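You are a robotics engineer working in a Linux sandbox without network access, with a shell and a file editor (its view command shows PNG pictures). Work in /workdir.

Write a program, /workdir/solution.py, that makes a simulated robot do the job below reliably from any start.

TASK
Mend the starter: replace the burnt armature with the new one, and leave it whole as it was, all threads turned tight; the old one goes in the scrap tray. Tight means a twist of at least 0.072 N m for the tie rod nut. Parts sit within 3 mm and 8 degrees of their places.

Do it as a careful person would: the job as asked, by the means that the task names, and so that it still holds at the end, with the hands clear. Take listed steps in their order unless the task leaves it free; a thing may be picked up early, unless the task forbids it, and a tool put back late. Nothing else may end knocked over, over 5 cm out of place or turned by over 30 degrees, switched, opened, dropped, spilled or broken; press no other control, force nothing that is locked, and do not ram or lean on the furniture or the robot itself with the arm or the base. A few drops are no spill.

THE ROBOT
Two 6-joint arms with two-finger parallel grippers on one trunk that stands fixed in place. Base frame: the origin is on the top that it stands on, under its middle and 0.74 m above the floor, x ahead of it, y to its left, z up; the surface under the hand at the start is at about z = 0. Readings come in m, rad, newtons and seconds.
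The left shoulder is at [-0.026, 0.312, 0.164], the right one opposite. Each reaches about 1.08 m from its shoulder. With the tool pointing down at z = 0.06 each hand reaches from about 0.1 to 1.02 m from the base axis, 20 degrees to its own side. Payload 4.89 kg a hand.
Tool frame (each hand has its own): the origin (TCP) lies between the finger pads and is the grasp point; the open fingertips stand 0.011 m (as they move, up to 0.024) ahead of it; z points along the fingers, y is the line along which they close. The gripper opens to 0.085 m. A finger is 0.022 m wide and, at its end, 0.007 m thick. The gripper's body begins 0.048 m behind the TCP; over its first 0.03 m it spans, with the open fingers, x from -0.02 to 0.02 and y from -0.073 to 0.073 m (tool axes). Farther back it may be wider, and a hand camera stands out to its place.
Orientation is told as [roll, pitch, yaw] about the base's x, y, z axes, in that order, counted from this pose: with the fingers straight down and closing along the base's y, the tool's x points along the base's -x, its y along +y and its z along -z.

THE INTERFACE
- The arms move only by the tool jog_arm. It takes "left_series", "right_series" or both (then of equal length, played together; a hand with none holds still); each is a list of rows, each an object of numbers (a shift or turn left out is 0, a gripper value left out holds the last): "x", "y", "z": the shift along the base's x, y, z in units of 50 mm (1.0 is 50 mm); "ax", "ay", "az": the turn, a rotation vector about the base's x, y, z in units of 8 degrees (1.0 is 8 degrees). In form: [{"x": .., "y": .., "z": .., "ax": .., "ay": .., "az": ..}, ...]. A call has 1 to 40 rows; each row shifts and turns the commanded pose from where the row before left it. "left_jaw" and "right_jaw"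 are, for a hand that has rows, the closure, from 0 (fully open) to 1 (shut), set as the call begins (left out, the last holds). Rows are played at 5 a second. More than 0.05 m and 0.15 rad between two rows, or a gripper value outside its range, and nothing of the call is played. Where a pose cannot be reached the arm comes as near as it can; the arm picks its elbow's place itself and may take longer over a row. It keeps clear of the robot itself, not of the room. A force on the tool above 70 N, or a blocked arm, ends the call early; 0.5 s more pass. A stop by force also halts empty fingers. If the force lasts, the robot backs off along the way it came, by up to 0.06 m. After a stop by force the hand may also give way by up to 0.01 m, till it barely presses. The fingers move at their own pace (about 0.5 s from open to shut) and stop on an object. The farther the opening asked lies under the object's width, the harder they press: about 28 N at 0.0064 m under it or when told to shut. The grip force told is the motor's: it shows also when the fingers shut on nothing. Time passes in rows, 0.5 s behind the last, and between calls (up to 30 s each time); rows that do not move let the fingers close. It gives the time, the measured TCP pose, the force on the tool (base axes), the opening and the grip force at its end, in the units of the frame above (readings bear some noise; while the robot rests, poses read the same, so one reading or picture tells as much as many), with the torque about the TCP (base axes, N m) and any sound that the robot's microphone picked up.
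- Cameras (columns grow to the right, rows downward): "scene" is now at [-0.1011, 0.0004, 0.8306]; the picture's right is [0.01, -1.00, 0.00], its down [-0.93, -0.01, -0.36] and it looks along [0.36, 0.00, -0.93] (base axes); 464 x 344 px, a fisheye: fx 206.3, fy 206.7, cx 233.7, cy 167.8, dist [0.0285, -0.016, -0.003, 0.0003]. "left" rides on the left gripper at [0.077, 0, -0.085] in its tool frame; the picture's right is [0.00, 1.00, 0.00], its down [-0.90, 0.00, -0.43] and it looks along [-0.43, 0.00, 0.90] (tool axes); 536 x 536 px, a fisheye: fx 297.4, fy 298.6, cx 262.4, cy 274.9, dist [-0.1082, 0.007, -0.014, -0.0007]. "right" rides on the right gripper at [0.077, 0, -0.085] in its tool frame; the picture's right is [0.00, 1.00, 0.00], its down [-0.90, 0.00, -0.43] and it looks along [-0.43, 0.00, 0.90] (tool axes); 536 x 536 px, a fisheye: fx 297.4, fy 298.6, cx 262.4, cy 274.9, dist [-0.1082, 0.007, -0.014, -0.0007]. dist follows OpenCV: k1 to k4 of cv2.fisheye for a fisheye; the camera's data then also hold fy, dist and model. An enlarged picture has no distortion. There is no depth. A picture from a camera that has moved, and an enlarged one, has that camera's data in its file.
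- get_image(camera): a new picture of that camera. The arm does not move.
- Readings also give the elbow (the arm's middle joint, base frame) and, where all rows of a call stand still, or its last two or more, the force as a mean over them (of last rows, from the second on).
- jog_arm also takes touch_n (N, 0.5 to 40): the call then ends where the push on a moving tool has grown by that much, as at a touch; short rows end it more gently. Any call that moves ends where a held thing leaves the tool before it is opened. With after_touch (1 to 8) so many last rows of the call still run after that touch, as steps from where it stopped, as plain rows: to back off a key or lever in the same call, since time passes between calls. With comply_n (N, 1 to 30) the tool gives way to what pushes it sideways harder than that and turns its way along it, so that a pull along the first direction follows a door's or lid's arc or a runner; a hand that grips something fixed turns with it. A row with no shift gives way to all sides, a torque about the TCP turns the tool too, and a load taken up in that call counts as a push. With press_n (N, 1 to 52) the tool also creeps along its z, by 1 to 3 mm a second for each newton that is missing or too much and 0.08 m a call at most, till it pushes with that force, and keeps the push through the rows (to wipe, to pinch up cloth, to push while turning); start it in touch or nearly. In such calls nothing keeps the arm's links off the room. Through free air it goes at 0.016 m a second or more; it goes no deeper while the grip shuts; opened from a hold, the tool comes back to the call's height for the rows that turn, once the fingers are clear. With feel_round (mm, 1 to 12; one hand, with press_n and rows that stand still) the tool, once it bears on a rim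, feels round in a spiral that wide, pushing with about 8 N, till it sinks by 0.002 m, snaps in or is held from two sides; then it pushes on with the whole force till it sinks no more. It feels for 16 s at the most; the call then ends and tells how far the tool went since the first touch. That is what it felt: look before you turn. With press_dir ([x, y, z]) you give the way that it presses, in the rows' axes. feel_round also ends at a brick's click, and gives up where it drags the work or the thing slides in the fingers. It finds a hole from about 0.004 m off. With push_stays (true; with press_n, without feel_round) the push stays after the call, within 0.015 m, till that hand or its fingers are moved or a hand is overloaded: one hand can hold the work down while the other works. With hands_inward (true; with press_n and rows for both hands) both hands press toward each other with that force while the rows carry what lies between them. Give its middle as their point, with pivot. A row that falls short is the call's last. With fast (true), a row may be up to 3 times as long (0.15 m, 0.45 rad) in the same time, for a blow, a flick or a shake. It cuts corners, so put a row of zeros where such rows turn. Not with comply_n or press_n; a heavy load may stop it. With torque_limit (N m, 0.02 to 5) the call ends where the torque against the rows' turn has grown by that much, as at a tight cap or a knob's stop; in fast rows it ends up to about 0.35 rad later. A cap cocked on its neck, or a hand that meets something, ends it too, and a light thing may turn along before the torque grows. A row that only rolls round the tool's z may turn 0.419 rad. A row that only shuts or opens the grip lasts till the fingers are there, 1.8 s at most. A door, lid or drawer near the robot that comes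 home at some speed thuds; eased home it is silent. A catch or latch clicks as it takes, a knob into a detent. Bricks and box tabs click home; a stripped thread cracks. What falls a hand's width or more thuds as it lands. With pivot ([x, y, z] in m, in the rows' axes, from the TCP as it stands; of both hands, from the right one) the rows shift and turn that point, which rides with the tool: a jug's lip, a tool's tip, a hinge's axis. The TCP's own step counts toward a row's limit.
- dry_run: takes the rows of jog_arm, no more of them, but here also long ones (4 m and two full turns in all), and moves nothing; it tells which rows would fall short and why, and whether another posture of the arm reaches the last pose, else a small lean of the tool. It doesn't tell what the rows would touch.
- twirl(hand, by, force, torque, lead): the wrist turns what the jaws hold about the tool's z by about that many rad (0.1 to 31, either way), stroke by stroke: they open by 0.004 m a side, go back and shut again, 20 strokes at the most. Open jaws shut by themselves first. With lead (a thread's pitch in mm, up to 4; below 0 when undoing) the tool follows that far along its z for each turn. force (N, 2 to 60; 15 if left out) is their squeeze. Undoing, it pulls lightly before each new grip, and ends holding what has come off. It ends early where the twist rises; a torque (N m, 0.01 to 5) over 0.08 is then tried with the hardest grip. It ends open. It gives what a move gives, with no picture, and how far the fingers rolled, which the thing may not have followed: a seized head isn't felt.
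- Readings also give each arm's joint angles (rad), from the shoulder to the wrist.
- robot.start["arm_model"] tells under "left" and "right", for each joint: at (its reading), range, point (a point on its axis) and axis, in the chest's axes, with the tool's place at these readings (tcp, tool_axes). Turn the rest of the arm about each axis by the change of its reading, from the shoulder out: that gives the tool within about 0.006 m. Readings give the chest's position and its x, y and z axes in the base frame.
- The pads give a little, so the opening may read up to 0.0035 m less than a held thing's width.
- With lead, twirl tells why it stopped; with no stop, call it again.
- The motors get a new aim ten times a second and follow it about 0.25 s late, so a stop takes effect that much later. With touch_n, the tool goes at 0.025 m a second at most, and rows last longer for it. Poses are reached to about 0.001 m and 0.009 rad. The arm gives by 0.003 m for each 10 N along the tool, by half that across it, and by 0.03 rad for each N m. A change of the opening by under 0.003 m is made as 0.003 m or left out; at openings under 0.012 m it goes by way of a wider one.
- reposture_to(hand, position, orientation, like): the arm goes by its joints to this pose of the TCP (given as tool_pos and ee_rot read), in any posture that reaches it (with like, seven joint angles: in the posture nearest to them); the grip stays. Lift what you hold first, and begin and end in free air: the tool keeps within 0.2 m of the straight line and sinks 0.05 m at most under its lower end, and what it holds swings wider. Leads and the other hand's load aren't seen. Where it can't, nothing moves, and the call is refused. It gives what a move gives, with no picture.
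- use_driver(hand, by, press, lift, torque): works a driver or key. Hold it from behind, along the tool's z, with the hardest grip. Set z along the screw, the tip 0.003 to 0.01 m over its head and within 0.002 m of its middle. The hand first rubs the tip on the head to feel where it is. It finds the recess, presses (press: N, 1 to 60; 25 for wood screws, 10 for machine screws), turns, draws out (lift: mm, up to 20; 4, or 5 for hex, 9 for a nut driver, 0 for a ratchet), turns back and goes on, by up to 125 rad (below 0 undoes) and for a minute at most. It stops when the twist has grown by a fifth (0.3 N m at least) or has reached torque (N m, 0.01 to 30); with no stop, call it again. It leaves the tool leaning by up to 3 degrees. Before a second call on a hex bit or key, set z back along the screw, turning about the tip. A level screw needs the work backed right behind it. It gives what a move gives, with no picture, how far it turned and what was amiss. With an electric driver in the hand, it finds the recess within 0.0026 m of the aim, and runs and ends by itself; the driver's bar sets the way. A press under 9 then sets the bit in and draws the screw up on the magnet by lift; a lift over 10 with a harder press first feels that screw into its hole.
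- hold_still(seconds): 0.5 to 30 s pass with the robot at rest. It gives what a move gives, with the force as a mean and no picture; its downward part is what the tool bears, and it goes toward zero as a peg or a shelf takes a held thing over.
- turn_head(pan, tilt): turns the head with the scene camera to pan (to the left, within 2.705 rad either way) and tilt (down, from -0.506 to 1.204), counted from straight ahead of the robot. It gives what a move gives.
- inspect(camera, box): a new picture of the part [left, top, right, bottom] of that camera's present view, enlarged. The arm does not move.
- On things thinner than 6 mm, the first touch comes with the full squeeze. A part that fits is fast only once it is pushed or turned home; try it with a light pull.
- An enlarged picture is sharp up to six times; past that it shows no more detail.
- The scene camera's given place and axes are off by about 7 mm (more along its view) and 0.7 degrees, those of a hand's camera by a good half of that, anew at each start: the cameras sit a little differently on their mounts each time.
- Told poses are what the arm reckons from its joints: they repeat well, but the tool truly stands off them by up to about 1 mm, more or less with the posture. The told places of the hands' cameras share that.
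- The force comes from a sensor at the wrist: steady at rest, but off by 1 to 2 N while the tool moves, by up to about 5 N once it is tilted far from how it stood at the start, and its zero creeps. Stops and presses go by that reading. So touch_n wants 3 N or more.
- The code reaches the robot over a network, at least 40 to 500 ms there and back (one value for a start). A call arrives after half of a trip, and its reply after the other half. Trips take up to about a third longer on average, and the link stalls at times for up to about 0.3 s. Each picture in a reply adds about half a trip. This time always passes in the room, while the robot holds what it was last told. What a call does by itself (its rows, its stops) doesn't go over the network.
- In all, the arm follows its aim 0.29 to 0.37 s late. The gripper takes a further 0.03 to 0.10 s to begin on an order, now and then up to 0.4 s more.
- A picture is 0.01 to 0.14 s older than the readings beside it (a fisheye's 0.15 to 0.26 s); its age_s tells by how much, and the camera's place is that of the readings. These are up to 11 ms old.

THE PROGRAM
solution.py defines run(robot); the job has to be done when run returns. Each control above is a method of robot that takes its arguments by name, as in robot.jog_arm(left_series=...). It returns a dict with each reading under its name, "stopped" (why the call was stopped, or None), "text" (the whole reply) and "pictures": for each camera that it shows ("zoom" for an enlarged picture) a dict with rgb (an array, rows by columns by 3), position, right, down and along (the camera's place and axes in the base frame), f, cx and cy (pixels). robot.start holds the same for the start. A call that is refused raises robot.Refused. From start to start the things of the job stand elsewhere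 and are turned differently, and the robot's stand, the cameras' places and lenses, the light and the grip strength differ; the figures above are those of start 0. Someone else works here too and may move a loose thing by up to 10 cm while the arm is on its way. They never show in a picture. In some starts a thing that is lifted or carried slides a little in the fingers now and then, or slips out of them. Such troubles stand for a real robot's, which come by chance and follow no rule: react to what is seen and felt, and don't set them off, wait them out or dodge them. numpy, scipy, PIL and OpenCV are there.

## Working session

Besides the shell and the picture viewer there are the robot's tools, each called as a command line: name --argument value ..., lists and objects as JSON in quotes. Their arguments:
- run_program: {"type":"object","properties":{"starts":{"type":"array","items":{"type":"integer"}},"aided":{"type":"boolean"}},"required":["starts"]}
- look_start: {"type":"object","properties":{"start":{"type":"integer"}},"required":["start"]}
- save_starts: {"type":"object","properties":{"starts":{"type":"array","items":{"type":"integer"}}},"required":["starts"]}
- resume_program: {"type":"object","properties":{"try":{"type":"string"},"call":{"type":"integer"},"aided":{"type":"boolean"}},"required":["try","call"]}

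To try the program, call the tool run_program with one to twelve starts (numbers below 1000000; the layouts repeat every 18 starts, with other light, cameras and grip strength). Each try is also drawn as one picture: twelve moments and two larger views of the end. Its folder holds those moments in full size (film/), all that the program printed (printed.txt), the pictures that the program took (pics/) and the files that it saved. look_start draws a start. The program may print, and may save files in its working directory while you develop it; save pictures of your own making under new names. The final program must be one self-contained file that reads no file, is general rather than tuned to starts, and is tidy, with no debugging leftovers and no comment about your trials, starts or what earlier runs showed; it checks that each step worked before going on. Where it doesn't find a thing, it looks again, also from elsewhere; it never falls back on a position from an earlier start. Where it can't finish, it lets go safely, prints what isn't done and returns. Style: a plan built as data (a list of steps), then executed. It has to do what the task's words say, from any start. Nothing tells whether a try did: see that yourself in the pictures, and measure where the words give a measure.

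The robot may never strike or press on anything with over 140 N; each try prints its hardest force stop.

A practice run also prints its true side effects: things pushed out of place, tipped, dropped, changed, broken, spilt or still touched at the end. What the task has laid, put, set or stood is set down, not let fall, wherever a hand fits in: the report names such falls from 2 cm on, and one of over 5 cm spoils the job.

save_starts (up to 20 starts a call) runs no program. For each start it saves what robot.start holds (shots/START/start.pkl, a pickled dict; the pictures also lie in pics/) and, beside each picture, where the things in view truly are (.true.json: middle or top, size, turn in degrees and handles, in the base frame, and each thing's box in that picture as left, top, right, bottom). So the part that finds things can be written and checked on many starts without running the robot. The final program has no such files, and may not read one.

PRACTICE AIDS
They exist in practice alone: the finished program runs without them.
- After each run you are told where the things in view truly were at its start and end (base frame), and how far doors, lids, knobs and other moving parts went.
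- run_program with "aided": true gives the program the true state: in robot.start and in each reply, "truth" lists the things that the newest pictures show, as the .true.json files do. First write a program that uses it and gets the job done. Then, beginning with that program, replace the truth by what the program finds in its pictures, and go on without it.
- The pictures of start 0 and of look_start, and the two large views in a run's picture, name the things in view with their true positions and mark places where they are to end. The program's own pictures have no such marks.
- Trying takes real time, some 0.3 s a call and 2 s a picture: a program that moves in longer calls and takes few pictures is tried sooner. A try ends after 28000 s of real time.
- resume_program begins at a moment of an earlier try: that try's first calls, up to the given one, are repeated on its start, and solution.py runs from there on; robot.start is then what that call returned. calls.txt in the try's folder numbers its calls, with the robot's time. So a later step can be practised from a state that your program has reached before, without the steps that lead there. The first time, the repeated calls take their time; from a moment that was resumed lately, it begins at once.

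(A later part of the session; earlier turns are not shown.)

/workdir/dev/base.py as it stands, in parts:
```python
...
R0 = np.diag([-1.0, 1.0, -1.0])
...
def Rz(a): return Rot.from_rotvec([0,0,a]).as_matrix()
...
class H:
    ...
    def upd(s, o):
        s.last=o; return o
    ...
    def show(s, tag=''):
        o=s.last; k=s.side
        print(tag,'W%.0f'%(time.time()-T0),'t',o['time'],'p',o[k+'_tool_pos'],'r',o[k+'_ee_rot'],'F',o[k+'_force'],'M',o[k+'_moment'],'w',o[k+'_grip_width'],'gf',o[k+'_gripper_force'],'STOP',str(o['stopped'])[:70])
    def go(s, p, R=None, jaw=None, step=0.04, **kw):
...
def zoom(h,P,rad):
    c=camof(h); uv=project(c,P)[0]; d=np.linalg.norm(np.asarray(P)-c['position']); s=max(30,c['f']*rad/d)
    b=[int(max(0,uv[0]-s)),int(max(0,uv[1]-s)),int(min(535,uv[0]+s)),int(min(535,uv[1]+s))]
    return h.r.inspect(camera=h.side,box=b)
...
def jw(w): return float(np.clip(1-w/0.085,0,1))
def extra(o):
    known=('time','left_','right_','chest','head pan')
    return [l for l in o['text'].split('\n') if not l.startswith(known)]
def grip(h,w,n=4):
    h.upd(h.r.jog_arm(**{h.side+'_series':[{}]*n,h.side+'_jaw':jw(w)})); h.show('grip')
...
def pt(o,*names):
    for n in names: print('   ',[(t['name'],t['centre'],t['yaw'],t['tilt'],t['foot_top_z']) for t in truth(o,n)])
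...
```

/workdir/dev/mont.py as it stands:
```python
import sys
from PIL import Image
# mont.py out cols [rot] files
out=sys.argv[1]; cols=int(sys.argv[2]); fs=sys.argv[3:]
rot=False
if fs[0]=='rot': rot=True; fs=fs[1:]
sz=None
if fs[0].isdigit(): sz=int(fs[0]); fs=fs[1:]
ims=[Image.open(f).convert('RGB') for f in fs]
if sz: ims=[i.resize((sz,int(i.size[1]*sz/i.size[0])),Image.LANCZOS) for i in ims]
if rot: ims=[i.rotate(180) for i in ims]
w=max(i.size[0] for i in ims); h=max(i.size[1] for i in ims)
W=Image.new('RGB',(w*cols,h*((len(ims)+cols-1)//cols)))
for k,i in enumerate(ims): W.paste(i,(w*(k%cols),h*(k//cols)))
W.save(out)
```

```bash
cd /workdir; cat runs/008_start0/printed.txt;  P=runs/008_start0/pics;  tail -1 runs/008_start0/calls.txt;  python3 dev/mont.py /tmp/m.png 4 400 $(ls $P/*zoom.png | tail -11)
```

```text
 W2 t 528.2 p [0.3551, -0.1349, 0.2699] r [0.004, 0.419, 1.572] F [1.4, 0.4, -6.0] M [-0.05, 0.15, -0.08] w 0.0219 gf 27.3 STOP None
 W6 t 531.6 p [0.3842, -0.4202, 0.2795] r [0.002, 0.38, 1.571] F [0.8, 1.0, -5.0] M [-0.08, 0.09, -0.03] w 0.0219 gf 27.9 STOP None
 W7 t 533.3 p [0.3834, -0.4358, 0.1234] r [0.004, 0.38, 1.571] F [0.7, 0.4, -5.4] M [-0.01, 0.04, -0.01] w 0.0219 gf 27.7 STOP None
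    [('burnt armature', [0.383, -0.455, 0.069], -90.0, 19, [0.012, 0.127])]
touch W11 t 536.6 p [0.3847, -0.4358, 0.1097] r [0.002, 0.393, 1.576] F [-0.4, 0.8, -3.0] M [-0.17, 0.12, -0.06] w 0.0219 gf 27.8 STOP stopped in row 11 (left hand): the force on the tool changed by as muc
[ 7.00000000e-04  7.92094826e-05 -1.55873043e-03]
50 W15 t 539.5 p [0.3848, -0.3917, 0.0826] r [-0.002, 0.391, 1.576] F [0.6, 0.7, -1.7] M [-0.2, -0.01, -0.01] w 0.0219 gf 27.7 STOP None
    [('burnt armature', [0.385, -0.428, 0.041], -90.0, 52, [-0.009, 0.09])]
    [('scrap tray', [0.384, -0.428, 0.02], -91.0, 0, [0.0, 0.04])]
84 W19 t 542.8 p [0.3851, -0.3707, 0.0471] r [-0.001, 0.384, 1.576] F [0.2, 1.8, -0.7] M [-0.12, 0.04, -0.05] w 0.0219 gf 28.0 STOP None
    [('burnt armature', [0.385, -0.415, 0.025], -108.0, 86, [0.001, 0.049])]
    [('scrap tray', [0.384, -0.428, 0.02], -91.0, 0, [0.0, 0.04])]
grip W22 t 545.1 p [0.3851, -0.3709, 0.0466] r [-0.001, 0.384, 1.576] F [0.7, 0.4, -0.6] M [-0.14, 0.06, -0.03] w 0.0408 gf 0.0 STOP None
    [('burnt armature', [0.377, -0.414, 0.023], 173.0, 93, [-0.006, 0.052])]
    [('scrap tray', [0.384, -0.428, 0.02], -91.0, 0, [0.0, 0.04])]
 W31 t 554.6 p [0.2548, -0.2892, 0.1099] r [-0.002, 0.0, 1.566] F [0.2, -0.3, -0.3] M [0.04, 0.02, -0.01] w 0.0448 gf 0.0 STOP None
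grip W33 t 556.9 p [0.2547, -0.2892, 0.1103] r [-0.002, 0.0, 1.566] F [0.3, -0.3, 0.0] M [0.01, 0.03, -0.03] w 0.0216 gf 27.5 STOP None
 W36 t 559.5 p [0.2545, -0.2892, 0.2699] r [-0.002, 0.0, 1.566] F [0.4, -0.2, -5.3] M [0.01, 0.08, -0.01] w 0.0216 gf 27.3 STOP None
    [('new armature', [0.254, -0.289, 0.213], 8.0, 0, [0.159, 0.268])]
in W45 t 568.1 p [0.3551, -0.2351, 0.1231] r [0.001, 0.002, 1.573] F [0.5, -0.2, -4.2] M [-0.04, 0.04, -0.01] w 0.0216 gf 27.9 STOP stopped in row 21 (left hand): the force on the tool changed by as muc
    [('new armature', [0.354, -0.235, 0.067], 8.0, 0, [0.013, 0.121])]
grip W48 t 570.4 p [0.355, -0.2351, 0.123] r [0.001, 0.002, 1.573] F [0.2, 0.0, 0.0] M [-0.01, 0.01, -0.02] w 0.0343 gf 0.1 STOP None
    [('new armature', [0.354, -0.235, 0.067], 8.0, 0, [0.013, 0.121])]
grip W55 t 578.0 p [0.2206, -0.1202, 0.0263] r [0.005, 0.0, 1.573] F [0.2, -0.2, -0.2] M [-0.01, 0.01, -0.01] w 0.0556 gf 27.9 STOP None
plate W66 t 586.5 p [0.3555, -0.2352, 0.1196] r [0.002, -0.005, 1.564] F [0.3, -0.3, 0.3] M [0.0, 0.05, -0.01] w 0.0556 gf 27.9 STOP stopped in row 13 (left hand): the force on the tool changed by as muc
    [('brush plate', [0.355, -0.234, 0.099], -90.0, 0, [0.093, 0.105])]
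plate W70 t 588.6 p [0.3555, -0.2352, 0.1196] r [-0.003, -0.003, 1.571] F [-0.4, 1.8, 6.3] M [0.0, 0.27, -0.08] w 0.0556 gf 27.8 STOP None
    [('brush plate', [0.355, -0.234, 0.099], -90.0, 0, [0.093, 0.106])]
grip W74 t 591.3 p [0.3555, -0.2352, 0.1196] r [-0.002, -0.003, 1.571] F [0.4, 0.1, -0.3] M [-0.02, 0.08, -0.03] w 0.0748 gf 0.0 STOP None
    [('brush plate', [0.355, -0.234, 0.099], -90.0, 0, [0.093, 0.105])]
grip W80 t 598.7 p [0.47, -0.1996, 0.0292] r [-0.007, 0.002, 1.571] F [0.4, -0.3, -0.1] M [0.02, 0.07, -0.01] w 0.0581 gf 27.2 STOP None
cover W90 t 606.9 p [0.3551, -0.2352, 0.1346] r [0.001, -0.005, 1.57] F [0.3, 0.2, 0.1] M [-0.05, 0.01, -0.02] w 0.0581 gf 27.4 STOP stopped in row 11 (left hand): the force on the tool changed by as muc
    [('end cover', [0.355, -0.235, 0.119], -90.0, 1, [0.105, 0.133])]
grip W94 t 609.1 p [0.3551, -0.2352, 0.1345] r [0.002, -0.007, 1.571] F [0.2, 0.1, -0.4] M [-0.02, 0.04, -0.01] w 0.0853 gf 0.1 STOP None
    [('end cover', [0.355, -0.235, 0.119], -90.0, 0, [0.105, 0.132])]
grip W100 t 616.4 p [0.3297, -0.0993, 0.0271] r [0.002, -0.005, 1.571] F [-0.1, -0.5, -0.3] M [0.08, -0.02, 0.0] w 0.0119 gf 27.4 STOP None
nut W113 t 624.7 p [0.3553, -0.1954, 0.161] r [0.004, 0.0, 1.571] F [0.1, 0.0, 0.0] M [0.03, 0.04, 0.01] w 0.0119 gf 27.6 STOP stopped in row 13 (left hand): the force on the tool changed by as muc
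    [('tie rod nut', [0.355, -0.196, 0.14], -90.0, 0, [0.134, 0.146]), ('tie rod nut', [0.28, -0.1, 0.006], 90.0, 0, [0.0, 0.012])]
168 625.0 s inspect
```

View /tmp/m.png

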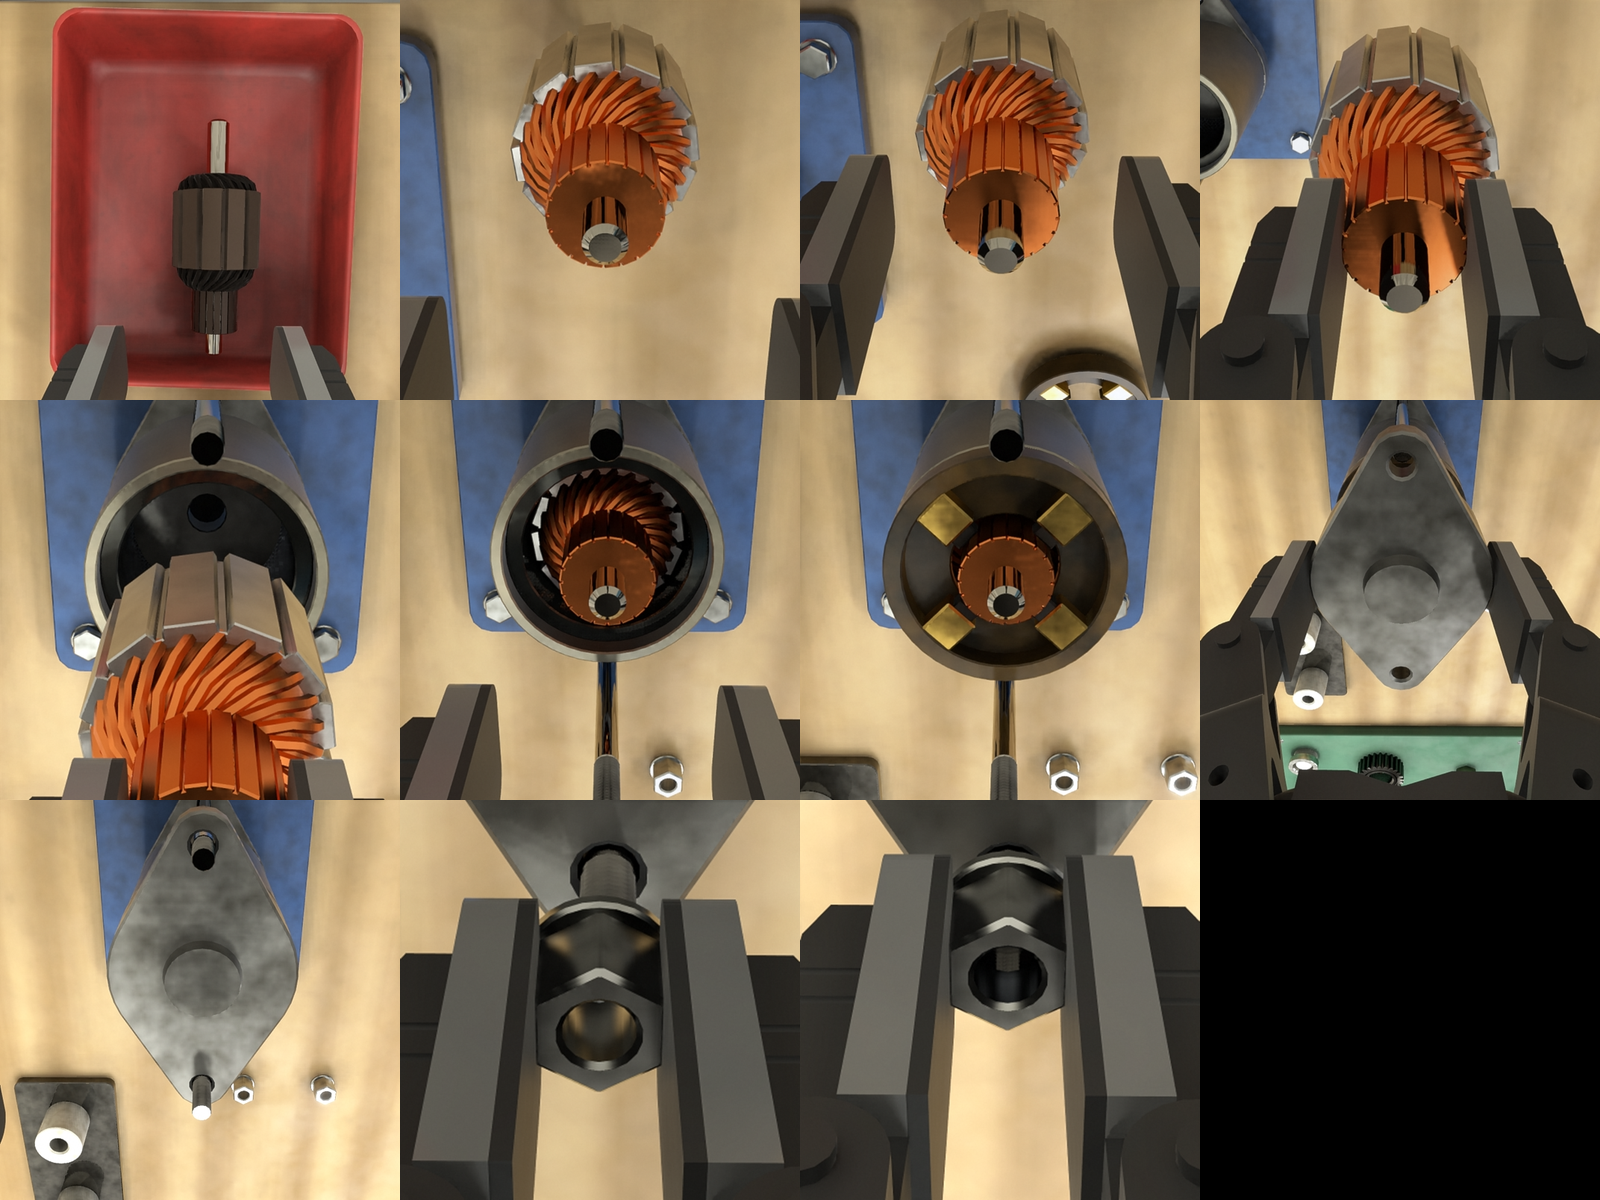

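```bash
cd /workdir && cat >> dev/base.py <<'EOF'
def roll(h,ang,w=None,wait=0,rate=0.41,dz=0,**kw):
    n=int(np.ceil(abs(ang)/rate)); z=h.R[:,2]*ang/n/np.radians(8)
    z=np.array([0,0,-1.])*ang/n/np.radians(8)
    rows=[{}]*wait+[dict(az=float(z[2]))]*n
    if dz: rows=rows+[dict(z=dz/0.05)]
    if w is not None: kw[h.side+'_jaw']=jw(w)
    h.upd(h.r.jog_arm(**{h.side+'_series':rows},**kw)); h.show('roll %.2f'%ang); e=extra(h.last)
    print('      q6',h.last[h.side+'_joint angles'][6],e)
EOF
cat dev/base.py > solution.py; cat >> solution.py <<'EOF'
def run(robot):
    r=H(robot,'right'); l=H(robot,'left')
    l.upd(robot.hold_still(seconds=0.5)); l.show(); print(l.last['left_joint angles'])
    C=np.array([0.355,-0.235,0]); N=C+[0,0.039,0]
    R=Rz(np.pi/2)@R0
    def look(*n):
        o=robot.get_image(camera='left'); pt(o,*n)
    l.go(l.p+[0,0,-0.001])
    S=np.radians(300)
    roll(l,S,dz=-0.0008); look('tie rod nut')
    for k in range(4):
        roll(l,-S,w=0.021,wait=1)
        roll(l,S,w=0,wait=2,dz=-0.0008); look('tie rod nut')
    for k in range(2):
        o=l.upd(robot.twirl(hand='left',by=20,force=20,torque=0.15,lead=1.0)); l.show('twirl'); print(extra(o)); look('tie rod nut')
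        if o['stopped']: break
    l.upd(robot.hold_still(seconds=1)); l.show('open')
    grip(l,0)
    for k in range(8):
        l.upd(robot.jog_arm(left_series=[dict(az=-0.15)]+[{}]*4)); l.show('nudge'); print(extra(l.last))
        if abs(l.last['left_moment'][2])>0.25: break
    look('tie rod nut')
    grip(l,0.024)
EOF
```

```text
(no output)
```

resume_program --try "008_start0" --call 168 --aided true

```text
start 0: the program ran to its end; ended at 693 s after 30 calls; force stops 3, the hardest at 70 N; side effects: none; picture: runs/009_start0/film.png
truly, at the start (base frame, m): new armature middle [0.255, -0.289, 0.054], turned 7.0 degrees; brush plate middle [0.355, -0.235, 0.099], turned -90.0 degrees; end cover middle [0.355, -0.235, 0.118], turned -90.0 degrees; tie rod nut middle [0.355, -0.196, 0.134], turned -90.0 degrees; tie rod nut middle [0.355, -0.274, 0.134], turned -90.0 degrees; scrap top [0.384, -0.428, 0.004], turned -91.0 degrees; scrap tray middle [0.384, -0.428, 0.02], turned -91.0 degrees; starter case middle [0.355, -0.235, 0.071], turned -90.0 degrees; armature stand middle [0.44, -0.04, 0.015], turned -90.0 degrees; thrust collar middle [0.46, 0.115, 0.022], turned -90.0 degrees; black gear middle [0.377, 0.135, 0.019], turned -90.0 degrees; shaft nut middle [0.28, 0.145, 0.018], turned -90.0 degrees; thrust collar middle [0.46, 0.177, 0.022], turned -90.0 degrees; small splined gear middle [0.37, 0.23, 0.019], turned -90.0 degrees; starter motor leaflet middle [0.646, -0.264, 0.133], turned -94.0 degrees; bronze bush middle [0.455, 0.238, 0.02], turned -90.0 degrees
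truly, at the end (base frame, m): new armature middle [0.358, -0.232, 0.067], turned 3.0 degrees; brush plate middle [0.23, -0.12, 0.006], turned -87.0 degrees; end cover middle [0.441, -0.214, 0.014], turned -87.0 degrees; tie rod nut middle [0.33, -0.099, 0.006], turned -90.0 degrees; tie rod nut middle [0.28, -0.1, 0.006], turned 90.0 degrees; burnt armature middle [0.376, -0.413, 0.023], turned 173.0 degrees; scrap top [0.384, -0.429, 0.004], turned -91.0 degrees; starter case middle [0.358, -0.232, 0.071], turned -94.0 degrees; armature stand middle [0.44, -0.04, 0.015], turned -90.0 degrees; scrap tray middle [0.384, -0.429, 0.02], turned -91.0 degrees; black gear middle [0.377, 0.135, 0.019], turned -90.0 degrees; shaft nut middle [0.28, 0.145, 0.018], turned -90.0 degrees; thrust collar middle [0.46, 0.115, 0.022], turned -90.0 degrees; starter motor leaflet middle [0.646, -0.264, 0.133], turned -94.0 degrees; thrust collar middle [0.46, 0.177, 0.022], turned -90.0 degrees; seal sleeve middle [0.28, 0.225, 0.017], turned -90.0 degrees
.0, 0.012])]
open W146 t 673.7 p [0.3083, -0.1572, 0.1471] r [-0.019, 0.007, 2.635] F [0.1, -0.4, 0.1] M [0.02, 0.01, -0.01] w 0.0 gf 22.3 STOP None
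grip W148 t 675.4 p [0.3083, -0.1572, 0.1471] r [-0.019, 0.007, 2.635] F [0.3, 0.1, -0.3] M [-0.04, 0.05, -0.01] w 0.0 gf 22.3 STOP None
nudge W150 t 677.4 p [0.3083, -0.1572, 0.147] r [-0.019, 0.007, 2.611] F [0.1, -0.6, -0.5] M [0.06, 0.01, 0.0] w 0.0 gf 22.9 STOP None
["left joints allow a turn about the tool's z of: [0.349, -5.76]", 'stops so far: 3, the hardest at 70 N']
nudge W152 t 679.3 p [0.3081, -0.1572, 0.1477] r [-0.019, 0.007, 2.587] F [0.1, -0.2, -0.6] M [0.02, 0.03, 0.0] w 0.0 gf 22.6 STOP None
["left joints allow a turn about the tool's z of: [0.175, -5.76]", 'stops so far: 3, the hardest at 70 N']
nudge W154 t 681.2 p [0.3081, -0.1572, 0.1477] r [-0.019, 0.007, 2.569] F [0.4, 0.0, -0.3] M [-0.02, 0.07, 0.0] w 0.0 gf 22.1 STOP None
["left joints allow a turn about the tool's z of: [0.175, -5.76]", 'stops so far: 3, the hardest at 70 N']
nudge W155 t 683.1 p [0.3081, -0.1572, 0.1476] r [-0.019, 0.007, 2.552] F [0.5, -0.1, -0.2] M [0.01, 0.08, -0.01] w 0.0 gf 22.7 STOP None
["left joints allow a turn about the tool's z of: [0.175, -5.76]", 'stops so far: 3, the hardest at 70 N']
nudge W157 t 685.0 p [0.308, -0.1571, 0.1475] r [-0.019, 0.007, 2.525] F [0.5, 0.1, -0.1] M [-0.04, 0.06, -0.01] w 0.0 gf 22.5 STOP None
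["left joints allow a turn about the tool's z of: [0.175, -5.76]", 'stops so far: 3, the hardest at 70 N']
nudge W158 t 687.0 p [0.308, -0.1571, 0.1475] r [-0.021, 0.007, 2.508] F [0.5, 0.2, 0.3] M [-0.06, 0.07, -0.02] w 0.0 gf 22.7 STOP None
["left joints allow a turn about the tool's z of: [0.175, -5.76]", 'stops so far: 3, the hardest at 70 N']
nudge W160 t 688.9 p [0.308, -0.1571, 0.1474] r [-0.021, 0.007, 2.482] F [0.2, 0.2, -0.1] M [-0.04, 0.04, 0.0] w 0.0 gf 22.5 STOP None
["left joints allow a turn about the tool's z of: [0.175, -5.76]", 'stops so far: 3, the hardest at 70 N']
nudge W161 t 690.8 p [0.308, -0.1571, 0.1474] r [-0.021, 0.007, 2.465] F [0.6, 0.1, -0.5] M [-0.01, 0.09, -0.01] w 0.0 gf 22.1 STOP None
["left joints allow a turn about the tool's z of: [0.175, -5.934]", 'stops so far: 3, the hardest at 70 N']
    [('tie rod nut', [0.33, -0.099, 0.006], -90.0, 0, [0.0, 0.012]), ('tie rod nut', [0.28, -0.1, 0.006], 90.0, 0, [0.0, 0.012])]
grip W165 t 693.1 p [0.308, -0.1571, 0.1473] r [-0.021, 0.007, 2.465] F [0.3, -0.4, -0.7] M [0.05, 0.03, -0.02] w 0.024 gf 0.1 STOP None
```

```bash
cd /workdir; cat runs/009_start0/printed.txt | sed "s/, ('tie rod nut', .0.28.*//; s/left joints allow a turn about the tool's z of//" | cut -c1-260
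```

```text
 W104 t 629.4 p [0.308, -0.1569, 0.1529] r [-0.021, 0.016, 1.583] F [0.1, 0.4, 0.0] M [-0.06, 0.01, -0.01] w 0.0 gf 20.7 STOP None
[0.953, 0.37, 0.0, 1.644, 2.039, 1.578, 2.536]
roll 5.24 W108 t 634.3 p [0.3084, -0.1573, 0.1503] r [-0.023, 0.011, 2.627] F [0.6, 0.4, -0.3] M [-0.07, 0.07, 0.0] w 0.0 gf 21.4 STOP None
      q6 -2.697 [": [0.349, -5.76]", 'stops so far: 3, the hardest at 70 N']
    [('tie rod nut', [0.33, -0.099, 0.006], -90.0, 0, [0.0, 0.012])
roll -5.24 W111 t 638.6 p [0.3084, -0.1571, 0.151] r [-0.016, 0.011, 1.583] F [0.3, -0.3, -0.6] M [0.02, 0.02, 0.0] w 0.0208 gf 0.1 STOP None
      q6 2.536 [": [5.585, -0.524]", 'stops so far: 3, the hardest at 70 N']
roll 5.24 W115 t 642.9 p [0.3084, -0.1573, 0.1496] r [-0.021, 0.01, 2.634] F [0.4, -0.1, -0.2] M [0.01, 0.07, 0.0] w 0.0 gf 22.9 STOP None
      q6 -2.691 [": [0.349, -5.76]", 'stops so far: 3, the hardest at 70 N']
    [('tie rod nut', [0.33, -0.099, 0.006], -90.0, 0, [0.0, 0.012])
roll -5.24 W119 t 647.2 p [0.3084, -0.1573, 0.1496] r [-0.017, 0.012, 1.581] F [0.2, 0.0, -0.7] M [-0.01, 0.01, 0.01] w 0.0208 gf 0.2 STOP None
      q6 2.534 [": [5.585, -0.524]", 'stops so far: 3, the hardest at 70 N']
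roll 5.24 W122 t 651.5 p [0.3084, -0.1572, 0.149] r [-0.019, 0.007, 2.63] F [0.1, 0.1, -0.4] M [-0.05, 0.02, -0.01] w 0.0 gf 22.3 STOP None
      q6 -2.695 [": [0.349, -5.76]", 'stops so far: 3, the hardest at 70 N']
    [('tie rod nut', [0.33, -0.099, 0.006], -90.0, 0, [0.0, 0.012])
roll -5.24 W126 t 655.8 p [0.3084, -0.1571, 0.1489] r [-0.016, 0.014, 1.583] F [0.2, 0.5, -0.4] M [-0.07, 0.01, -0.02] w 0.0208 gf 0.1 STOP None
      q6 2.534 [": [5.585, -0.524]", 'stops so far: 3, the hardest at 70 N']
roll 5.24 W129 t 660.1 p [0.3081, -0.1569, 0.1484] r [-0.019, 0.007, 2.63] F [0.2, 0.1, -0.4] M [-0.02, 0.04, 0.01] w 0.0 gf 22.9 STOP None
      q6 -2.695 [": [0.349, -5.76]", 'stops so far: 3, the hardest at 70 N']
    [('tie rod nut', [0.33, -0.099, 0.006], -90.0, 0, [0.0, 0.012])
roll -5.24 W134 t 664.4 p [0.308, -0.1569, 0.1481] r [-0.018, 0.014, 1.587] F [0.3, -0.1, -0.5] M [0.01, 0.04, 0.01] w 0.0208 gf 0.1 STOP None
      q6 2.539 [": [5.585, -0.524]", 'stops so far: 3, the hardest at 70 N']
roll 5.24 W138 t 668.8 p [0.3082, -0.1572, 0.147] r [-0.019, 0.007, 2.634] F [0.0, -0.2, -0.5] M [0.01, 0.01, 0.0] w 0.0 gf 22.8 STOP None
      q6 -2.691 [": [0.349, -5.76]", 'stops so far: 3, the hardest at 70 N']
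    [('tie rod nut', [0.33, -0.099, 0.006], -90.0, 0, [0.0, 0.012])
twirl W143 t 671.6 p [0.3083, -0.1572, 0.1471] r [-0.019, 0.007, 2.635] F [0.0, 0.0, -0.3] M [-0.03, 0.0, 0.0] w 0.0 gf 22.8 STOP the jaws are shut, and hold nothing
['stops so far: 3, the hardest at 70 N', 'fingers rolled: 0.0', 'strokes: 0', 'stopped: the jaws are shut, and hold nothing']
    [('tie rod nut', [0.33, -0.099, 0.006], -90.0, 0, [0.0, 0.012])
open W146 t 673.7 p [0.3083, -0.1572, 0.1471] r [-0.019, 0.007, 2.635] F [0.1, -0.4, 0.1] M [0.02, 0.01, -0.01] w 0.0 gf 22.3 STOP None
grip W148 t 675.4 p [0.3083, -0.1572, 0.1471] r [-0.019, 0.007, 2.635] F [0.3, 0.1, -0.3] M [-0.04, 0.05, -0.01] w 0.0 gf 22.3 STOP None
nudge W150 t 677.4 p [0.3083, -0.1572, 0.147] r [-0.019, 0.007, 2.611] F [0.1, -0.6, -0.5] M [0.06, 0.01, 0.0] w 0.0 gf 22.9 STOP None
[": [0.349, -5.76]", 'stops so far: 3, the hardest at 70 N']
nudge W152 t 679.3 p [0.3081, -0.1572, 0.1477] r [-0.019, 0.007, 2.587] F [0.1, -0.2, -0.6] M [0.02, 0.03, 0.0] w 0.0 gf 22.6 STOP None
[": [0.175, -5.76]", 'stops so far: 3, the hardest at 70 N']
nudge W154 t 681.2 p [0.3081, -0.1572, 0.1477] r [-0.019, 0.007, 2.569] F [0.4, 0.0, -0.3] M [-0.02, 0.07, 0.0] w 0.0 gf 22.1 STOP None
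[": [0.175, -5.76]", 'stops so far: 3, the hardest at 70 N']
nudge W155 t 683.1 p [0.3081, -0.1572, 0.1476] r [-0.019, 0.007, 2.552] F [0.5, -0.1, -0.2] M [0.01, 0.08, -0.01] w 0.0 gf 22.7 STOP None
[": [0.175, -5.76]", 'stops so far: 3, the hardest at 70 N']
nudge W157 t 685.0 p [0.308, -0.1571, 0.1475] r [-0.019, 0.007, 2.525] F [0.5, 0.1, -0.1] M [-0.04, 0.06, -0.01] w 0.0 gf 22.5 STOP None
[": [0.175, -5.76]", 'stops so far: 3, the hardest at 70 N']
nudge W158 t 687.0 p [0.308, -0.1571, 0.1475] r [-0.021, 0.007, 2.508] F [0.5, 0.2, 0.3] M [-0.06, 0.07, -0.02] w 0.0 gf 22.7 STOP None
[": [0.175, -5.76]", 'stops so far: 3, the hardest at 70 N']
nudge W160 t 688.9 p [0.308, -0.1571, 0.1474] r [-0.021, 0.007, 2.482] F [0.2, 0.2, -0.1] M [-0.04, 0.04, 0.0] w 0.0 gf 22.5 STOP None
[": [0.175, -5.76]", 'stops so far: 3, the hardest at 70 N']
nudge W161 t 690.8 p [0.308, -0.1571, 0.1474] r [-0.021, 0.007, 2.465] F [0.6, 0.1, -0.5] M [-0.01, 0.09, -0.01] w 0.0 gf 22.1 STOP None
[": [0.175, -5.934]", 'stops so far: 3, the hardest at 70 N']
    [('tie rod nut', [0.33, -0.099, 0.006], -90.0, 0, [0.0, 0.012])
grip W165 t 693.1 p [0.308, -0.1571, 0.1473] r [-0.021, 0.007, 2.465] F [0.3, -0.4, -0.7] M [0.05, 0.03, -0.02] w 0.024 gf 0.1 STOP None
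```

```bash
cd /workdir; paste <(sed -n 100,168p runs/008_start0/calls.txt) <(sed -n 100,168p runs/009_start0/calls.txt) | awk '{printf "%s %s/%s %s; ", $1,$2,$6,substr($4,1,3)}'; ls runs/009_start0/pics | head -20
```

```text
100 522.9/522.9 ins; 101 524.8/524.8 jog; 102 526.5/526.5 hol; 103 526.8/526.8 ins; 104 528.2/528.2 hol; 105 529.5/529.5 jog; 106 531.6/531.6 jog; 107 533.3/533.3 jog; 108 533.6/533.6 get; 109 536.6/536.3 jog; 110 539.5/539.2 jog; 111 539.8/539.5 get; 112 542.8/542.5 jog; 113 543.1/542.8 get; 114 545.1/544.8 jog; 115 546.6/546.2 jog; 116 546.8/546.4 get; 117 547.2/546.8 ins; 118 549.1/548.6 jog; 119 550.8/550.4 jog; 120 552.3/551.9 jog; 121 552.6/552.1 ins; 122 554.6/554.2 jog; 123 554.9/554.4 ins; 124 556.9/556.5 jog; 125 559.5/559.0 jog; 126 559.7/559.3 ins; 127 561.4/560.9 jog; 128 562.7/562.2 jog; 129 562.9/562.5 ins; 130 568.1/567.7 jog; 131 568.4/567.9 get; 132 570.4/570.0 jog; 133 571.7/571.3 jog; 134 572.0/571.5 ins; 135 574.0/573.6 jog; 136 576.1/575.5 jog; 137 578.0/578.1 jog; 138 580.1/579.4 jog; 139 582.0/581.1 jog; 140 583.1/582.3 jog; 141 586.5/583.6 jog; 142 586.7/583.9 get; 143 588.6/585.7 jog; 144 588.8/586.0 get; 145 591.3/588.4 jog; 146 592.6/589.7 jog; 147 592.9/590.0 ins; 148 594.7/591.8 jog; 149 596.6/593.8 jog; 150 598.7/600.3 jog; 151 600.7/602.2 jog; 152 602.4/603.9 jog; 153 603.5/605.0 jog; 154 603.7/605.3 ins; 155 606.9/608.5 jog; 156 607.1/608.8 get; 157 609.1/611.2 jog; 158 610.5/612.5 jog; 159 610.7/612.8 ins; 160 612.6/614.6 jog; 161 614.5/616.6 jog; 162 616.4/618.5 jog; 163 618.4/620.5 jog; 164 619.9/622.0 jog; 165 621.0/623.1 jog; 166 621.3/623.4 ins; 167 624.7/627.8 jog; 168 625.0/628.0 ins; 191_zoom.json
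191_zoom.png
195_left.json
195_left.png
198_left.json
198_left.png
202_left.json
202_left.png
205_left.json
205_left.png
208_left.json
208_left.png
210_left.json
210_left.png
222_left.json
222_left.png
```

```bash
cd /workdir && cat dev/base.py > solution.py; cat >> solution.py <<'EOF'
def run(robot):
    r=H(robot,'right'); l=H(robot,'left')
    K={}
    def note(o,tag):
        for t in o.get('truth',[]):
            if 'centre' not in t: continue
            k=t['name']
            if k in('tie rod nut','thrust collar'): continue
            v=(t['centre'],t['yaw'],t['tilt'])
            if k in K and (np.abs(np.array(K[k][0])-v[0]).max()>0.0025 or abs(K[k][2]-v[2])>2): print('  MOVED',tag,l.last['time'],k,K[k],'->',v)
            K[k]=v
        return o
    note(robot.start,'start')
    l.go([0.35,0.15,0.4],R0); r.last=l.last
    r.go([0.33,-0.33,0.65],R0); r.show()
    r.go([0.13,-0.12,0.69],Rz(0.9)@R0); r.show()
    l.last=r.last
    robot.turn_head(pan=-0.6,tilt=1.1)
    note(robot.get_image(camera='scene'),'scene')
    note(robot.inspect(camera='scene',box=[150,70,320,240]),'scene')
    C=np.array(K['starter case'][0]);C[2]=0
    h=l
    if np.hypot(C[0]-0.06,C[1]-0.42)>0.85:
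        h=r; r.go([0.33,-0.33,0.65],R0); r.go([0.35,-0.33,0.35],R0)
    h.go(C+[0,0.1,0.33],Rz(np.pi/2)@R0); note(robot.get_image(camera=h.side),'over')
    for yaw,z in [(90,0.25),(90,0.18),(0,0.18),(-90,0.18)]:
        h.go(C+[0,0,z],Rz(np.radians(yaw))@R0); robot.hold_still(seconds=0.5); note(zoom(h,C+[0,0,0.13],0.065),'cal')
    h.show('cal')
    h.go(C+[0,0,0.22],R0)
    for rep in range(2):
        if K['new armature'][2]>10: break
        A=np.array(K['new armature'][0]); A[2]-=0.054
        if h is l and np.hypot(A[0]-0.06,A[1]-0.42)>0.87: break
        R=Rz(np.pi/2 if A[1]<C[1] else 0)@R0
        h.go(A+[0,0,0.22],R,jaw=jw(0.05)); h.go(A+[0,0,0.17],R); note(zoom(h,A+[0,0,0.08],0.05),'above')
        A2=np.array(K['new armature'][0]); A2[2]-=0.054
        if np.abs(A2-A).max()>0.003: continue
        for k in range(3):
            h.go(A+[0,0,0.13],R); print('   err',np.round((h.p-A-[0,0,0.13])*1000,1),np.round(Rot.from_matrix(h.R@R.T).as_rotvec()*1000))
        h.go(A+[0,0,0.1095],R,step=0.01); grip(h,0); h.go(A+[0,0,0.27],R,step=0.03); h.show('up'); note(zoom(h,h.p+[0,0,-0.03],0.04),'up')
        h.go(C+[0,0.1,0.27],R); h.show('carried'); h.go(A+[0,0,0.27],R); h.go(A+[0,0,0.125],R); h.show('back'); note(zoom(h,h.p+[0,0,-0.03],0.04),'back')
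        h.go(A+[0,0,0.10],R,touch_n=4,step=0.002); h.show('down'); grip(h,0.05); h.go(A+[0,0,0.2],R); note(robot.get_image(camera=h.side),'left')
EOF
```

```text
(no output)
```

run_program --starts '[1,4,5,7,8,12,16,20,21,24,27,28]' --aided true

```text
start 1: the program ran to its end; ended at 93 s after 57 calls; force stops 0; side effects: none; picture: runs/010_start1/film.png
truly, at the start (base frame, m): new armature middle [0.468, -0.044, 0.054], turned -158.0 degrees; brush plate middle [0.305, -0.285, 0.099], turned -90.0 degrees; end cover middle [0.305, -0.285, 0.118], turned -90.0 degrees; tie rod nut middle [0.305, -0.246, 0.134], turned -90.0 degrees; tie rod nut middle [0.305, -0.324, 0.134], turned -90.0 degrees; scrap top [0.367, -0.467, 0.004], turned -98.0 degrees; starter motor leaflet middle [0.585, -0.309, 0.133], turned -89.0 degrees; thrust collar middle [0.41, 0.065, 0.022], turned -90.0 degrees; armature stand middle [0.39, -0.09, 0.015], turned -90.0 degrees; black gear middle [0.327, 0.085, 0.019], turned -90.0 degrees; thrust collar middle [0.41, 0.127, 0.022], turned -90.0 degrees; starter case middle [0.305, -0.285, 0.071], turned -90.0 degrees; shaft nut middle [0.23, 0.095, 0.018], turned -90.0 degrees; bronze bush middle [0.405, 0.188, 0.02], turned -90.0 degrees; small splined gear middle [0.32, 0.18, 0.019], turned -90.0 degrees; scrap tray middle [0.367, -0.467, 0.02], turned -98.0 degrees
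truly, at the end (base frame, m): new armature middle [0.468, -0.045, 0.054], turned -158.0 degrees; brush plate middle [0.305, -0.285, 0.099], turned -90.0 degrees; end cover middle [0.305, -0.285, 0.118], turned -90.0 degrees; tie rod nut middle [0.305, -0.246, 0.134], turned -90.0 degrees; scrap top [0.367, -0.467, 0.004], turned -98.0 degrees; armature stand middle [0.39, -0.09, 0.015], turned -90.0 degrees; thrust collar middle [0.41, 0.065, 0.022], turned -90.0 degrees; thrust collar middle [0.41, 0.127, 0.022], turned -90.0 degrees; black gear middle [0.327, 0.085, 0.019], turned -90.0 degrees; bronze bush middle [0.405, 0.188, 0.02], turned -90.0 degrees; starter motor leaflet middle [0.585, -0.309, 0.133], turned -89.0 degrees; small splined gear middle [0.32, 0.18, 0.019], turned -90.0 degrees; shaft nut middle [0.23, 0.095, 0.018], turned -90.0 degrees; starter case middle [0.305, -0.285, 0.071], turned -90.0 degrees; seal sleeve middle [0.23, 0.175, 0.017], turned -90.0 degrees; mainshaft leaflet middle [0.609, 0.3, 0.133], turned -90.0 degrees
]
grip W51 t 48.0 p [0.4682, -0.0437, 0.1097] r [0.005, 0.003, -0.003] F [-0.8, -0.8, 1.1] M [0.03, -0.13, 0.0] w 0.022 gf 36.7 STOP None
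up W53 t 50.3 p [0.4676, -0.0435, 0.2698] r [0.002, -0.003, 0.005] F [-0.3, -0.4, -4.3] M [0.04, -0.05, -0.02] w 0.022 gf 36.8 STOP None
  MOVED up 50.3 new armature ([0.468, -0.044, 0.054], -158.0, 0) -> ([0.467, -0.044, 0.214], -157.0, 0)
carried W58 t 53.0 p [0.3051, -0.1853, 0.2696] r [-0.004, 0.0, -0.003] F [-0.3, 0.1, -4.7] M [-0.02, -0.05, 0.0] w 0.022 gf 36.9 STOP None
back W64 t 57.2 p [0.4683, -0.0443, 0.1247] r [0.005, 0.002, 0.003] F [-0.4, 0.4, -5.1] M [-0.06, -0.07, 0.0] w 0.022 gf 36.5 STOP None
  MOVED back 57.2 new armature ([0.467, -0.044, 0.214], -157.0, 0) -> ([0.468, -0.044, 0.069], -157.0, 0)
down W68 t 60.8 p [0.4683, -0.0441, 0.1097] r [0.005, 0.002, 0.003] F [-0.7, 0.0, -4.7] M [0.0, -0.11, 0.01] w 0.022 gf 36.8 STOP stopped in row 11 (left hand): the force on the tool changed by as muc
grip W70 t 62.8 p [0.4684, -0.0442, 0.1099] r [0.005, 0.002, 0.003] F [-0.4, 0.0, 0.0] M [0.0, -0.07, 0.0] w 0.0504 gf 0.1 STOP None
  MOVED left 64.5 new armature ([0.468, -0.044, 0.069], -157.0, 0) -> ([0.468, -0.045, 0.054], -157.0, 0)
   err [ 0.2 -0.3 -0.2] [ 2. -1. -3.]
   err [ 0.1 -0.2 -0.2] [-0. -3. -3.]
   err [0.7 0.6 0.9] [-0. -3. -3.]
grip W82 t 76.0 p [0.4679, -0.0456, 0.1099] r [0.002, 0.005, 0.005] F [-0.7, 0.2, 0.9] M [-0.02, -0.11, 0.01] w 0.022 gf 36.7 STOP None
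up W85 t 78.2 p [0.4674, -0.0443, 0.2699] r [-0.002, 0.0, 0.005] F [0.0, 0.5, -4.6] M [-0.08, 0.0, 0.0] w 0.022 gf 36.6 STOP None
  MOVED up 78.2 new armature ([0.468, -0.045, 0.054], -157.0, 0) -> ([0.468, -0.044, 0.214], -157.0, 0)
carried W89 t 81.0 p [0.3044, -0.1844, 0.2692] r [-0.002, 0.0, -0.004] F [-0.2, 0.1, -5.3] M [-0.01, -0.02, 0.0] w 0.022 gf 36.3 STOP None
back W94 t 85.1 p [0.4675, -0.0448, 0.1248] r [0.004, -0.002, 0.007] F [-0.5, 0.0, -4.8] M [0.0, -0.07, 0.02] w 0.022 gf 36.9 STOP None
  MOVED back 85.1 new armature ([0.468, -0.044, 0.214], -157.0, 0) -> ([0.468, -0.044, 0.069], -157.0, 1)
down W99 t 88.7 p [0.4676, -0.0448, 0.11] r [-0.001, 0.003, 0.0] F [0.0, 0.0, -4.9] M [-0.01, 0.0, 0.01] w 0.022 gf 36.7 STOP stopped in row 11 (left hand): the force on the tool changed by as muc
grip W101 t 90.8 p [0.4677, -0.0449, 0.1102] r [-0.001, 0.003, 0.0] F [0.0, -0.6, 0.2] M [0.08, -0.01, 0.01] w 0.0504 gf 0.0 STOP None
  MOVED left 92.4 new armature ([0.468, -0.044, 0.069], -157.0, 1) -> ([0.468, -0.045, 0.054], -158.0, 0)

start 4: the program ran to its end; ended at 72 s after 57 calls; force stops 0; side effects: none; picture: runs/010_start4/film.png
truly, at the start (base frame, m): new armature middle [0.323, -0.213, 0.06], turned -139.0 degrees; brush plate middle [0.255, -0.385, 0.099], turned -90.0 degrees; end cover middle [0.255, -0.385, 0.118], turned -90.0 degrees; tie rod nut middle [0.255, -0.346, 0.134], turned -90.0 degrees; tie rod nut middle [0.255, -0.424, 0.134], turned -90.0 degrees; scrap top [0.278, -0.573, 0.004], turned -79.0 degrees; starter motor leaflet middle [0.524, -0.307, 0.133], turned -92.0 degrees; scrap tray middle [0.278, -0.573, 0.02], turned -79.0 degrees; starter case middle [0.255, -0.385, 0.071], turned -90.0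 degrees; thrust collar middle [0.36, -0.035, 0.022], turned -90.0 degrees; mainshaft leaflet middle [0.559, 0.2, 0.133], turned -90.0 degrees; thrust collar middle [0.36, 0.027, 0.022], turned -90.0 degrees; bronze bush middle [0.355, 0.088, 0.02], turned -90.0 degrees; armature stand middle [0.338, -0.215, 0.015], turned -85.0 degrees; black gear middle [0.277, -0.015, 0.019], turned -90.0 degrees; small splined gear middle [0.27, 0.08, 0.019], turned -90.0 degrees
truly, at the end (base frame, m): new armature middle [0.324, -0.214, 0.06], turned -138.0 degrees; brush plate middle [0.255, -0.385, 0.099], turned -90.0 degrees; end cover middle [0.255, -0.385, 0.118], turned -90.0 degrees; tie rod nut middle [0.255, -0.346, 0.134], turned -90.0 degrees; tie rod nut middle [0.255, -0.424, 0.134], turned -90.0 degrees; scrap top [0.278, -0.573, 0.004], turned -79.0 degrees; armature stand middle [0.338, -0.215, 0.015], turned -85.0 degrees; starter motor leaflet middle [0.524, -0.307, 0.133], turned -92.0 degrees; starter case middle [0.255, -0.385, 0.071], turned -90.0 degrees; thrust collar middle [0.36, -0.035, 0.022], turned -90.0 degrees; black gear middle [0.277, -0.015, 0.019], turned -90.0 degrees; thrust collar middle [0.36, 0.027, 0.022], turned -90.0 degrees; shaft nut middle [0.18, -0.005, 0.018], turned -90.0 degrees; small splined gear middle [0.27, 0.08, 0.019], turned -90.0 degrees; bronze bush middle [0.355, 0.088, 0.02], turned -90.0 degrees; seal sleeve middle [0.18, 0.075, 0.017], turned -90.0 degrees
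 [  2. -11.   2.]
grip W42 t 38.9 p [0.3231, -0.2127, 0.1159] r [-0.002, 0.002, -0.007] F [0.4, -1.1, 1.8] M [0.07, 0.06, 0.02] w 0.0221 gf 39.1 STOP None
up W45 t 40.8 p [0.3226, -0.2126, 0.275] r [0.0, 0.003, 0.002] F [-0.2, -0.6, -5.0] M [0.1, -0.04, 0.0] w 0.0221 gf 38.8 STOP None
  MOVED up 40.8 new armature ([0.323, -0.213, 0.06], -139.0, 0) -> ([0.323, -0.213, 0.219], -138.0, 0)
carried W48 t 42.2 p [0.2548, -0.2853, 0.2703] r [0.0, 0.003, 0.0] F [0.1, 0.3, -4.3] M [-0.03, 0.01, -0.02] w 0.0221 gf 38.8 STOP None
back W51 t 45.0 p [0.3233, -0.2133, 0.1315] r [0.0, -0.007, 0.0] F [-0.1, 0.1, -4.5] M [-0.02, -0.01, 0.01] w 0.0221 gf 39.3 STOP None
  MOVED back 45.0 new armature ([0.323, -0.213, 0.219], -138.0, 0) -> ([0.324, -0.213, 0.076], -138.0, 0)
down W56 t 47.9 p [0.3234, -0.2134, 0.1159] r [-0.005, 0.0, 0.0] F [0.2, -0.1, -5.0] M [0.03, 0.04, 0.01] w 0.0221 gf 38.8 STOP stopped in row 10 (left hand): the force on the tool changed by as muc
grip W58 t 49.6 p [0.3234, -0.2135, 0.116] r [-0.005, 0.0, 0.0] F [-0.3, 0.3, -0.1] M [-0.05, -0.05, 0.02] w 0.0504 gf 0.1 STOP None
  MOVED left 50.9 new armature ([0.324, -0.213, 0.076], -138.0, 0) -> ([0.324, -0.214, 0.06], -138.0, 0)
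   err [ 0.  -0.4  0.5] [ 0. -3.  0.]
   err [ 0.7  0.6 -0.7] [ 0. -5.  0.]
   err [-0.1 -0.4  0.3] [ 3.  2. -0.]
grip W68 t 59.4 p [0.3235, -0.214, 0.1154] r [-0.007, 0.0, 0.0] F [0.1, 0.3, 1.2] M [-0.06, 0.0, 0.0] w 0.0221 gf 38.7 STOP None
up W70 t 61.2 p [0.3242, -0.2143, 0.2763] r [0.003, -0.002, 0.0] F [-0.9, -0.4, -5.2] M [0.06, -0.13, -0.02] w 0.0221 gf 39.3 STOP None
  MOVED up 61.2 new armature ([0.324, -0.214, 0.06], -138.0, 0) -> ([0.324, -0.214, 0.221], -138.0, 1)
carried W73 t 62.7 p [0.2549, -0.2852, 0.2693] r [0.0, 0.001, 0.0] F [0.3, 0.0, -4.5] M [0.0, 0.04, -0.01] w 0.0221 gf 39.0 STOP None
back W77 t 65.5 p [0.3244, -0.2141, 0.1312] r [-0.002, 0.001, 0.002] F [-0.4, -0.1, -4.3] M [0.03, -0.06, -0.01] w 0.0221 gf 38.9 STOP None
  MOVED back 65.5 new armature ([0.324, -0.214, 0.221], -138.0, 1) -> ([0.324, -0.214, 0.076], -138.0, 0)
down W81 t 68.6 p [0.3238, -0.2139, 0.1157] r [0.0, 0.001, 0.0] F [0.0, 0.2, -4.4] M [-0.04, 0.0, -0.01] w 0.0221 gf 38.9 STOP stopped in row 11 (left hand): the force on the tool changed by as muc
grip W83 t 70.3 p [0.3238, -0.2139, 0.1158] r [0.0, 0.001, 0.0] F [-0.3, 0.5, 0.1] M [-0.05, -0.04, 0.01] w 0.0504 gf 0.1 STOP None
  MOVED left 71.6 new armature ([0.324, -0.214, 0.076], -138.0, 0) -> ([0.324, -0.214, 0.06], -138.0, 0)

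start 5: the program ran to its end; ended at 85 s after 59 calls; force stops 0; side effects: none; picture: runs/010_start5/film.png
truly, at the start (base frame, m): new armature middle [0.464, -0.311, 0.054], turned 141.0 degrees; brush plate middle [0.355, -0.385, 0.099], turned -90.0 degrees; end cover middle [0.355, -0.385, 0.118], turned -90.0 degrees; tie rod nut middle [0.355, -0.346, 0.134], turned -90.0 degrees; tie rod nut middle [0.355, -0.424, 0.134], turned -90.0 degrees; scrap top [0.35, -0.57, 0.004], turned -93.0 degrees; black gear middle [0.377, -0.015, 0.019], turned -90.0 degrees; thrust collar middle [0.46, -0.035, 0.022], turned -90.0 degrees; thrust collar middle [0.46, 0.027, 0.022], turned -90.0 degrees; starter case middle [0.355, -0.385, 0.071], turned -90.0 degrees; shaft nut middle [0.28, -0.005, 0.018], turned -90.0 degrees; small splined gear middle [0.37, 0.08, 0.019], turned -90.0 degrees; bronze bush middle [0.455, 0.088, 0.02], turned -90.0 degrees; armature stand middle [0.44, -0.19, 0.015], turned -90.0 degrees; seal sleeve middle [0.28, 0.075, 0.017], turned -90.0 degrees; scrap tray middle [0.35, -0.57, 0.02], turned -93.0 degrees
truly, at the end (base frame, m): new armature middle [0.464, -0.311, 0.054], turned 144.0 degrees; brush plate middle [0.355, -0.385, 0.099], turned -90.0 degrees; end cover middle [0.355, -0.385, 0.118], turned -90.0 degrees; tie rod nut middle [0.355, -0.346, 0.134], turned -90.0 degrees; tie rod nut middle [0.355, -0.424, 0.134], turned -90.0 degrees; scrap top [0.35, -0.57, 0.004], turned -93.0 degrees; starter case middle [0.355, -0.385, 0.071], turned -90.0 degrees; armature stand middle [0.44, -0.19, 0.015], turned -90.0 degrees; starter motor leaflet middle [0.628, -0.448, 0.133], turned -94.0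 degrees; thrust collar middle [0.46, -0.035, 0.022], turned -90.0 degrees; scrap tray middle [0.35, -0.57, 0.02], turned -93.0 degrees; black gear middle [0.377, -0.015, 0.019], turned -90.0 degrees; gearbox mainshaft middle [0.365, 0.2, 0.104], turned -90.0 degrees; thrust collar middle [0.46, 0.027, 0.022], turned -90.0 degrees; small splined gear middle [0.37, 0.08, 0.019], turned -90.0 degrees; seal sleeve middle [0.28, 0.075, 0.017], turned -90.0 degrees
.1 -0.4] [ 4. -2. -1.]
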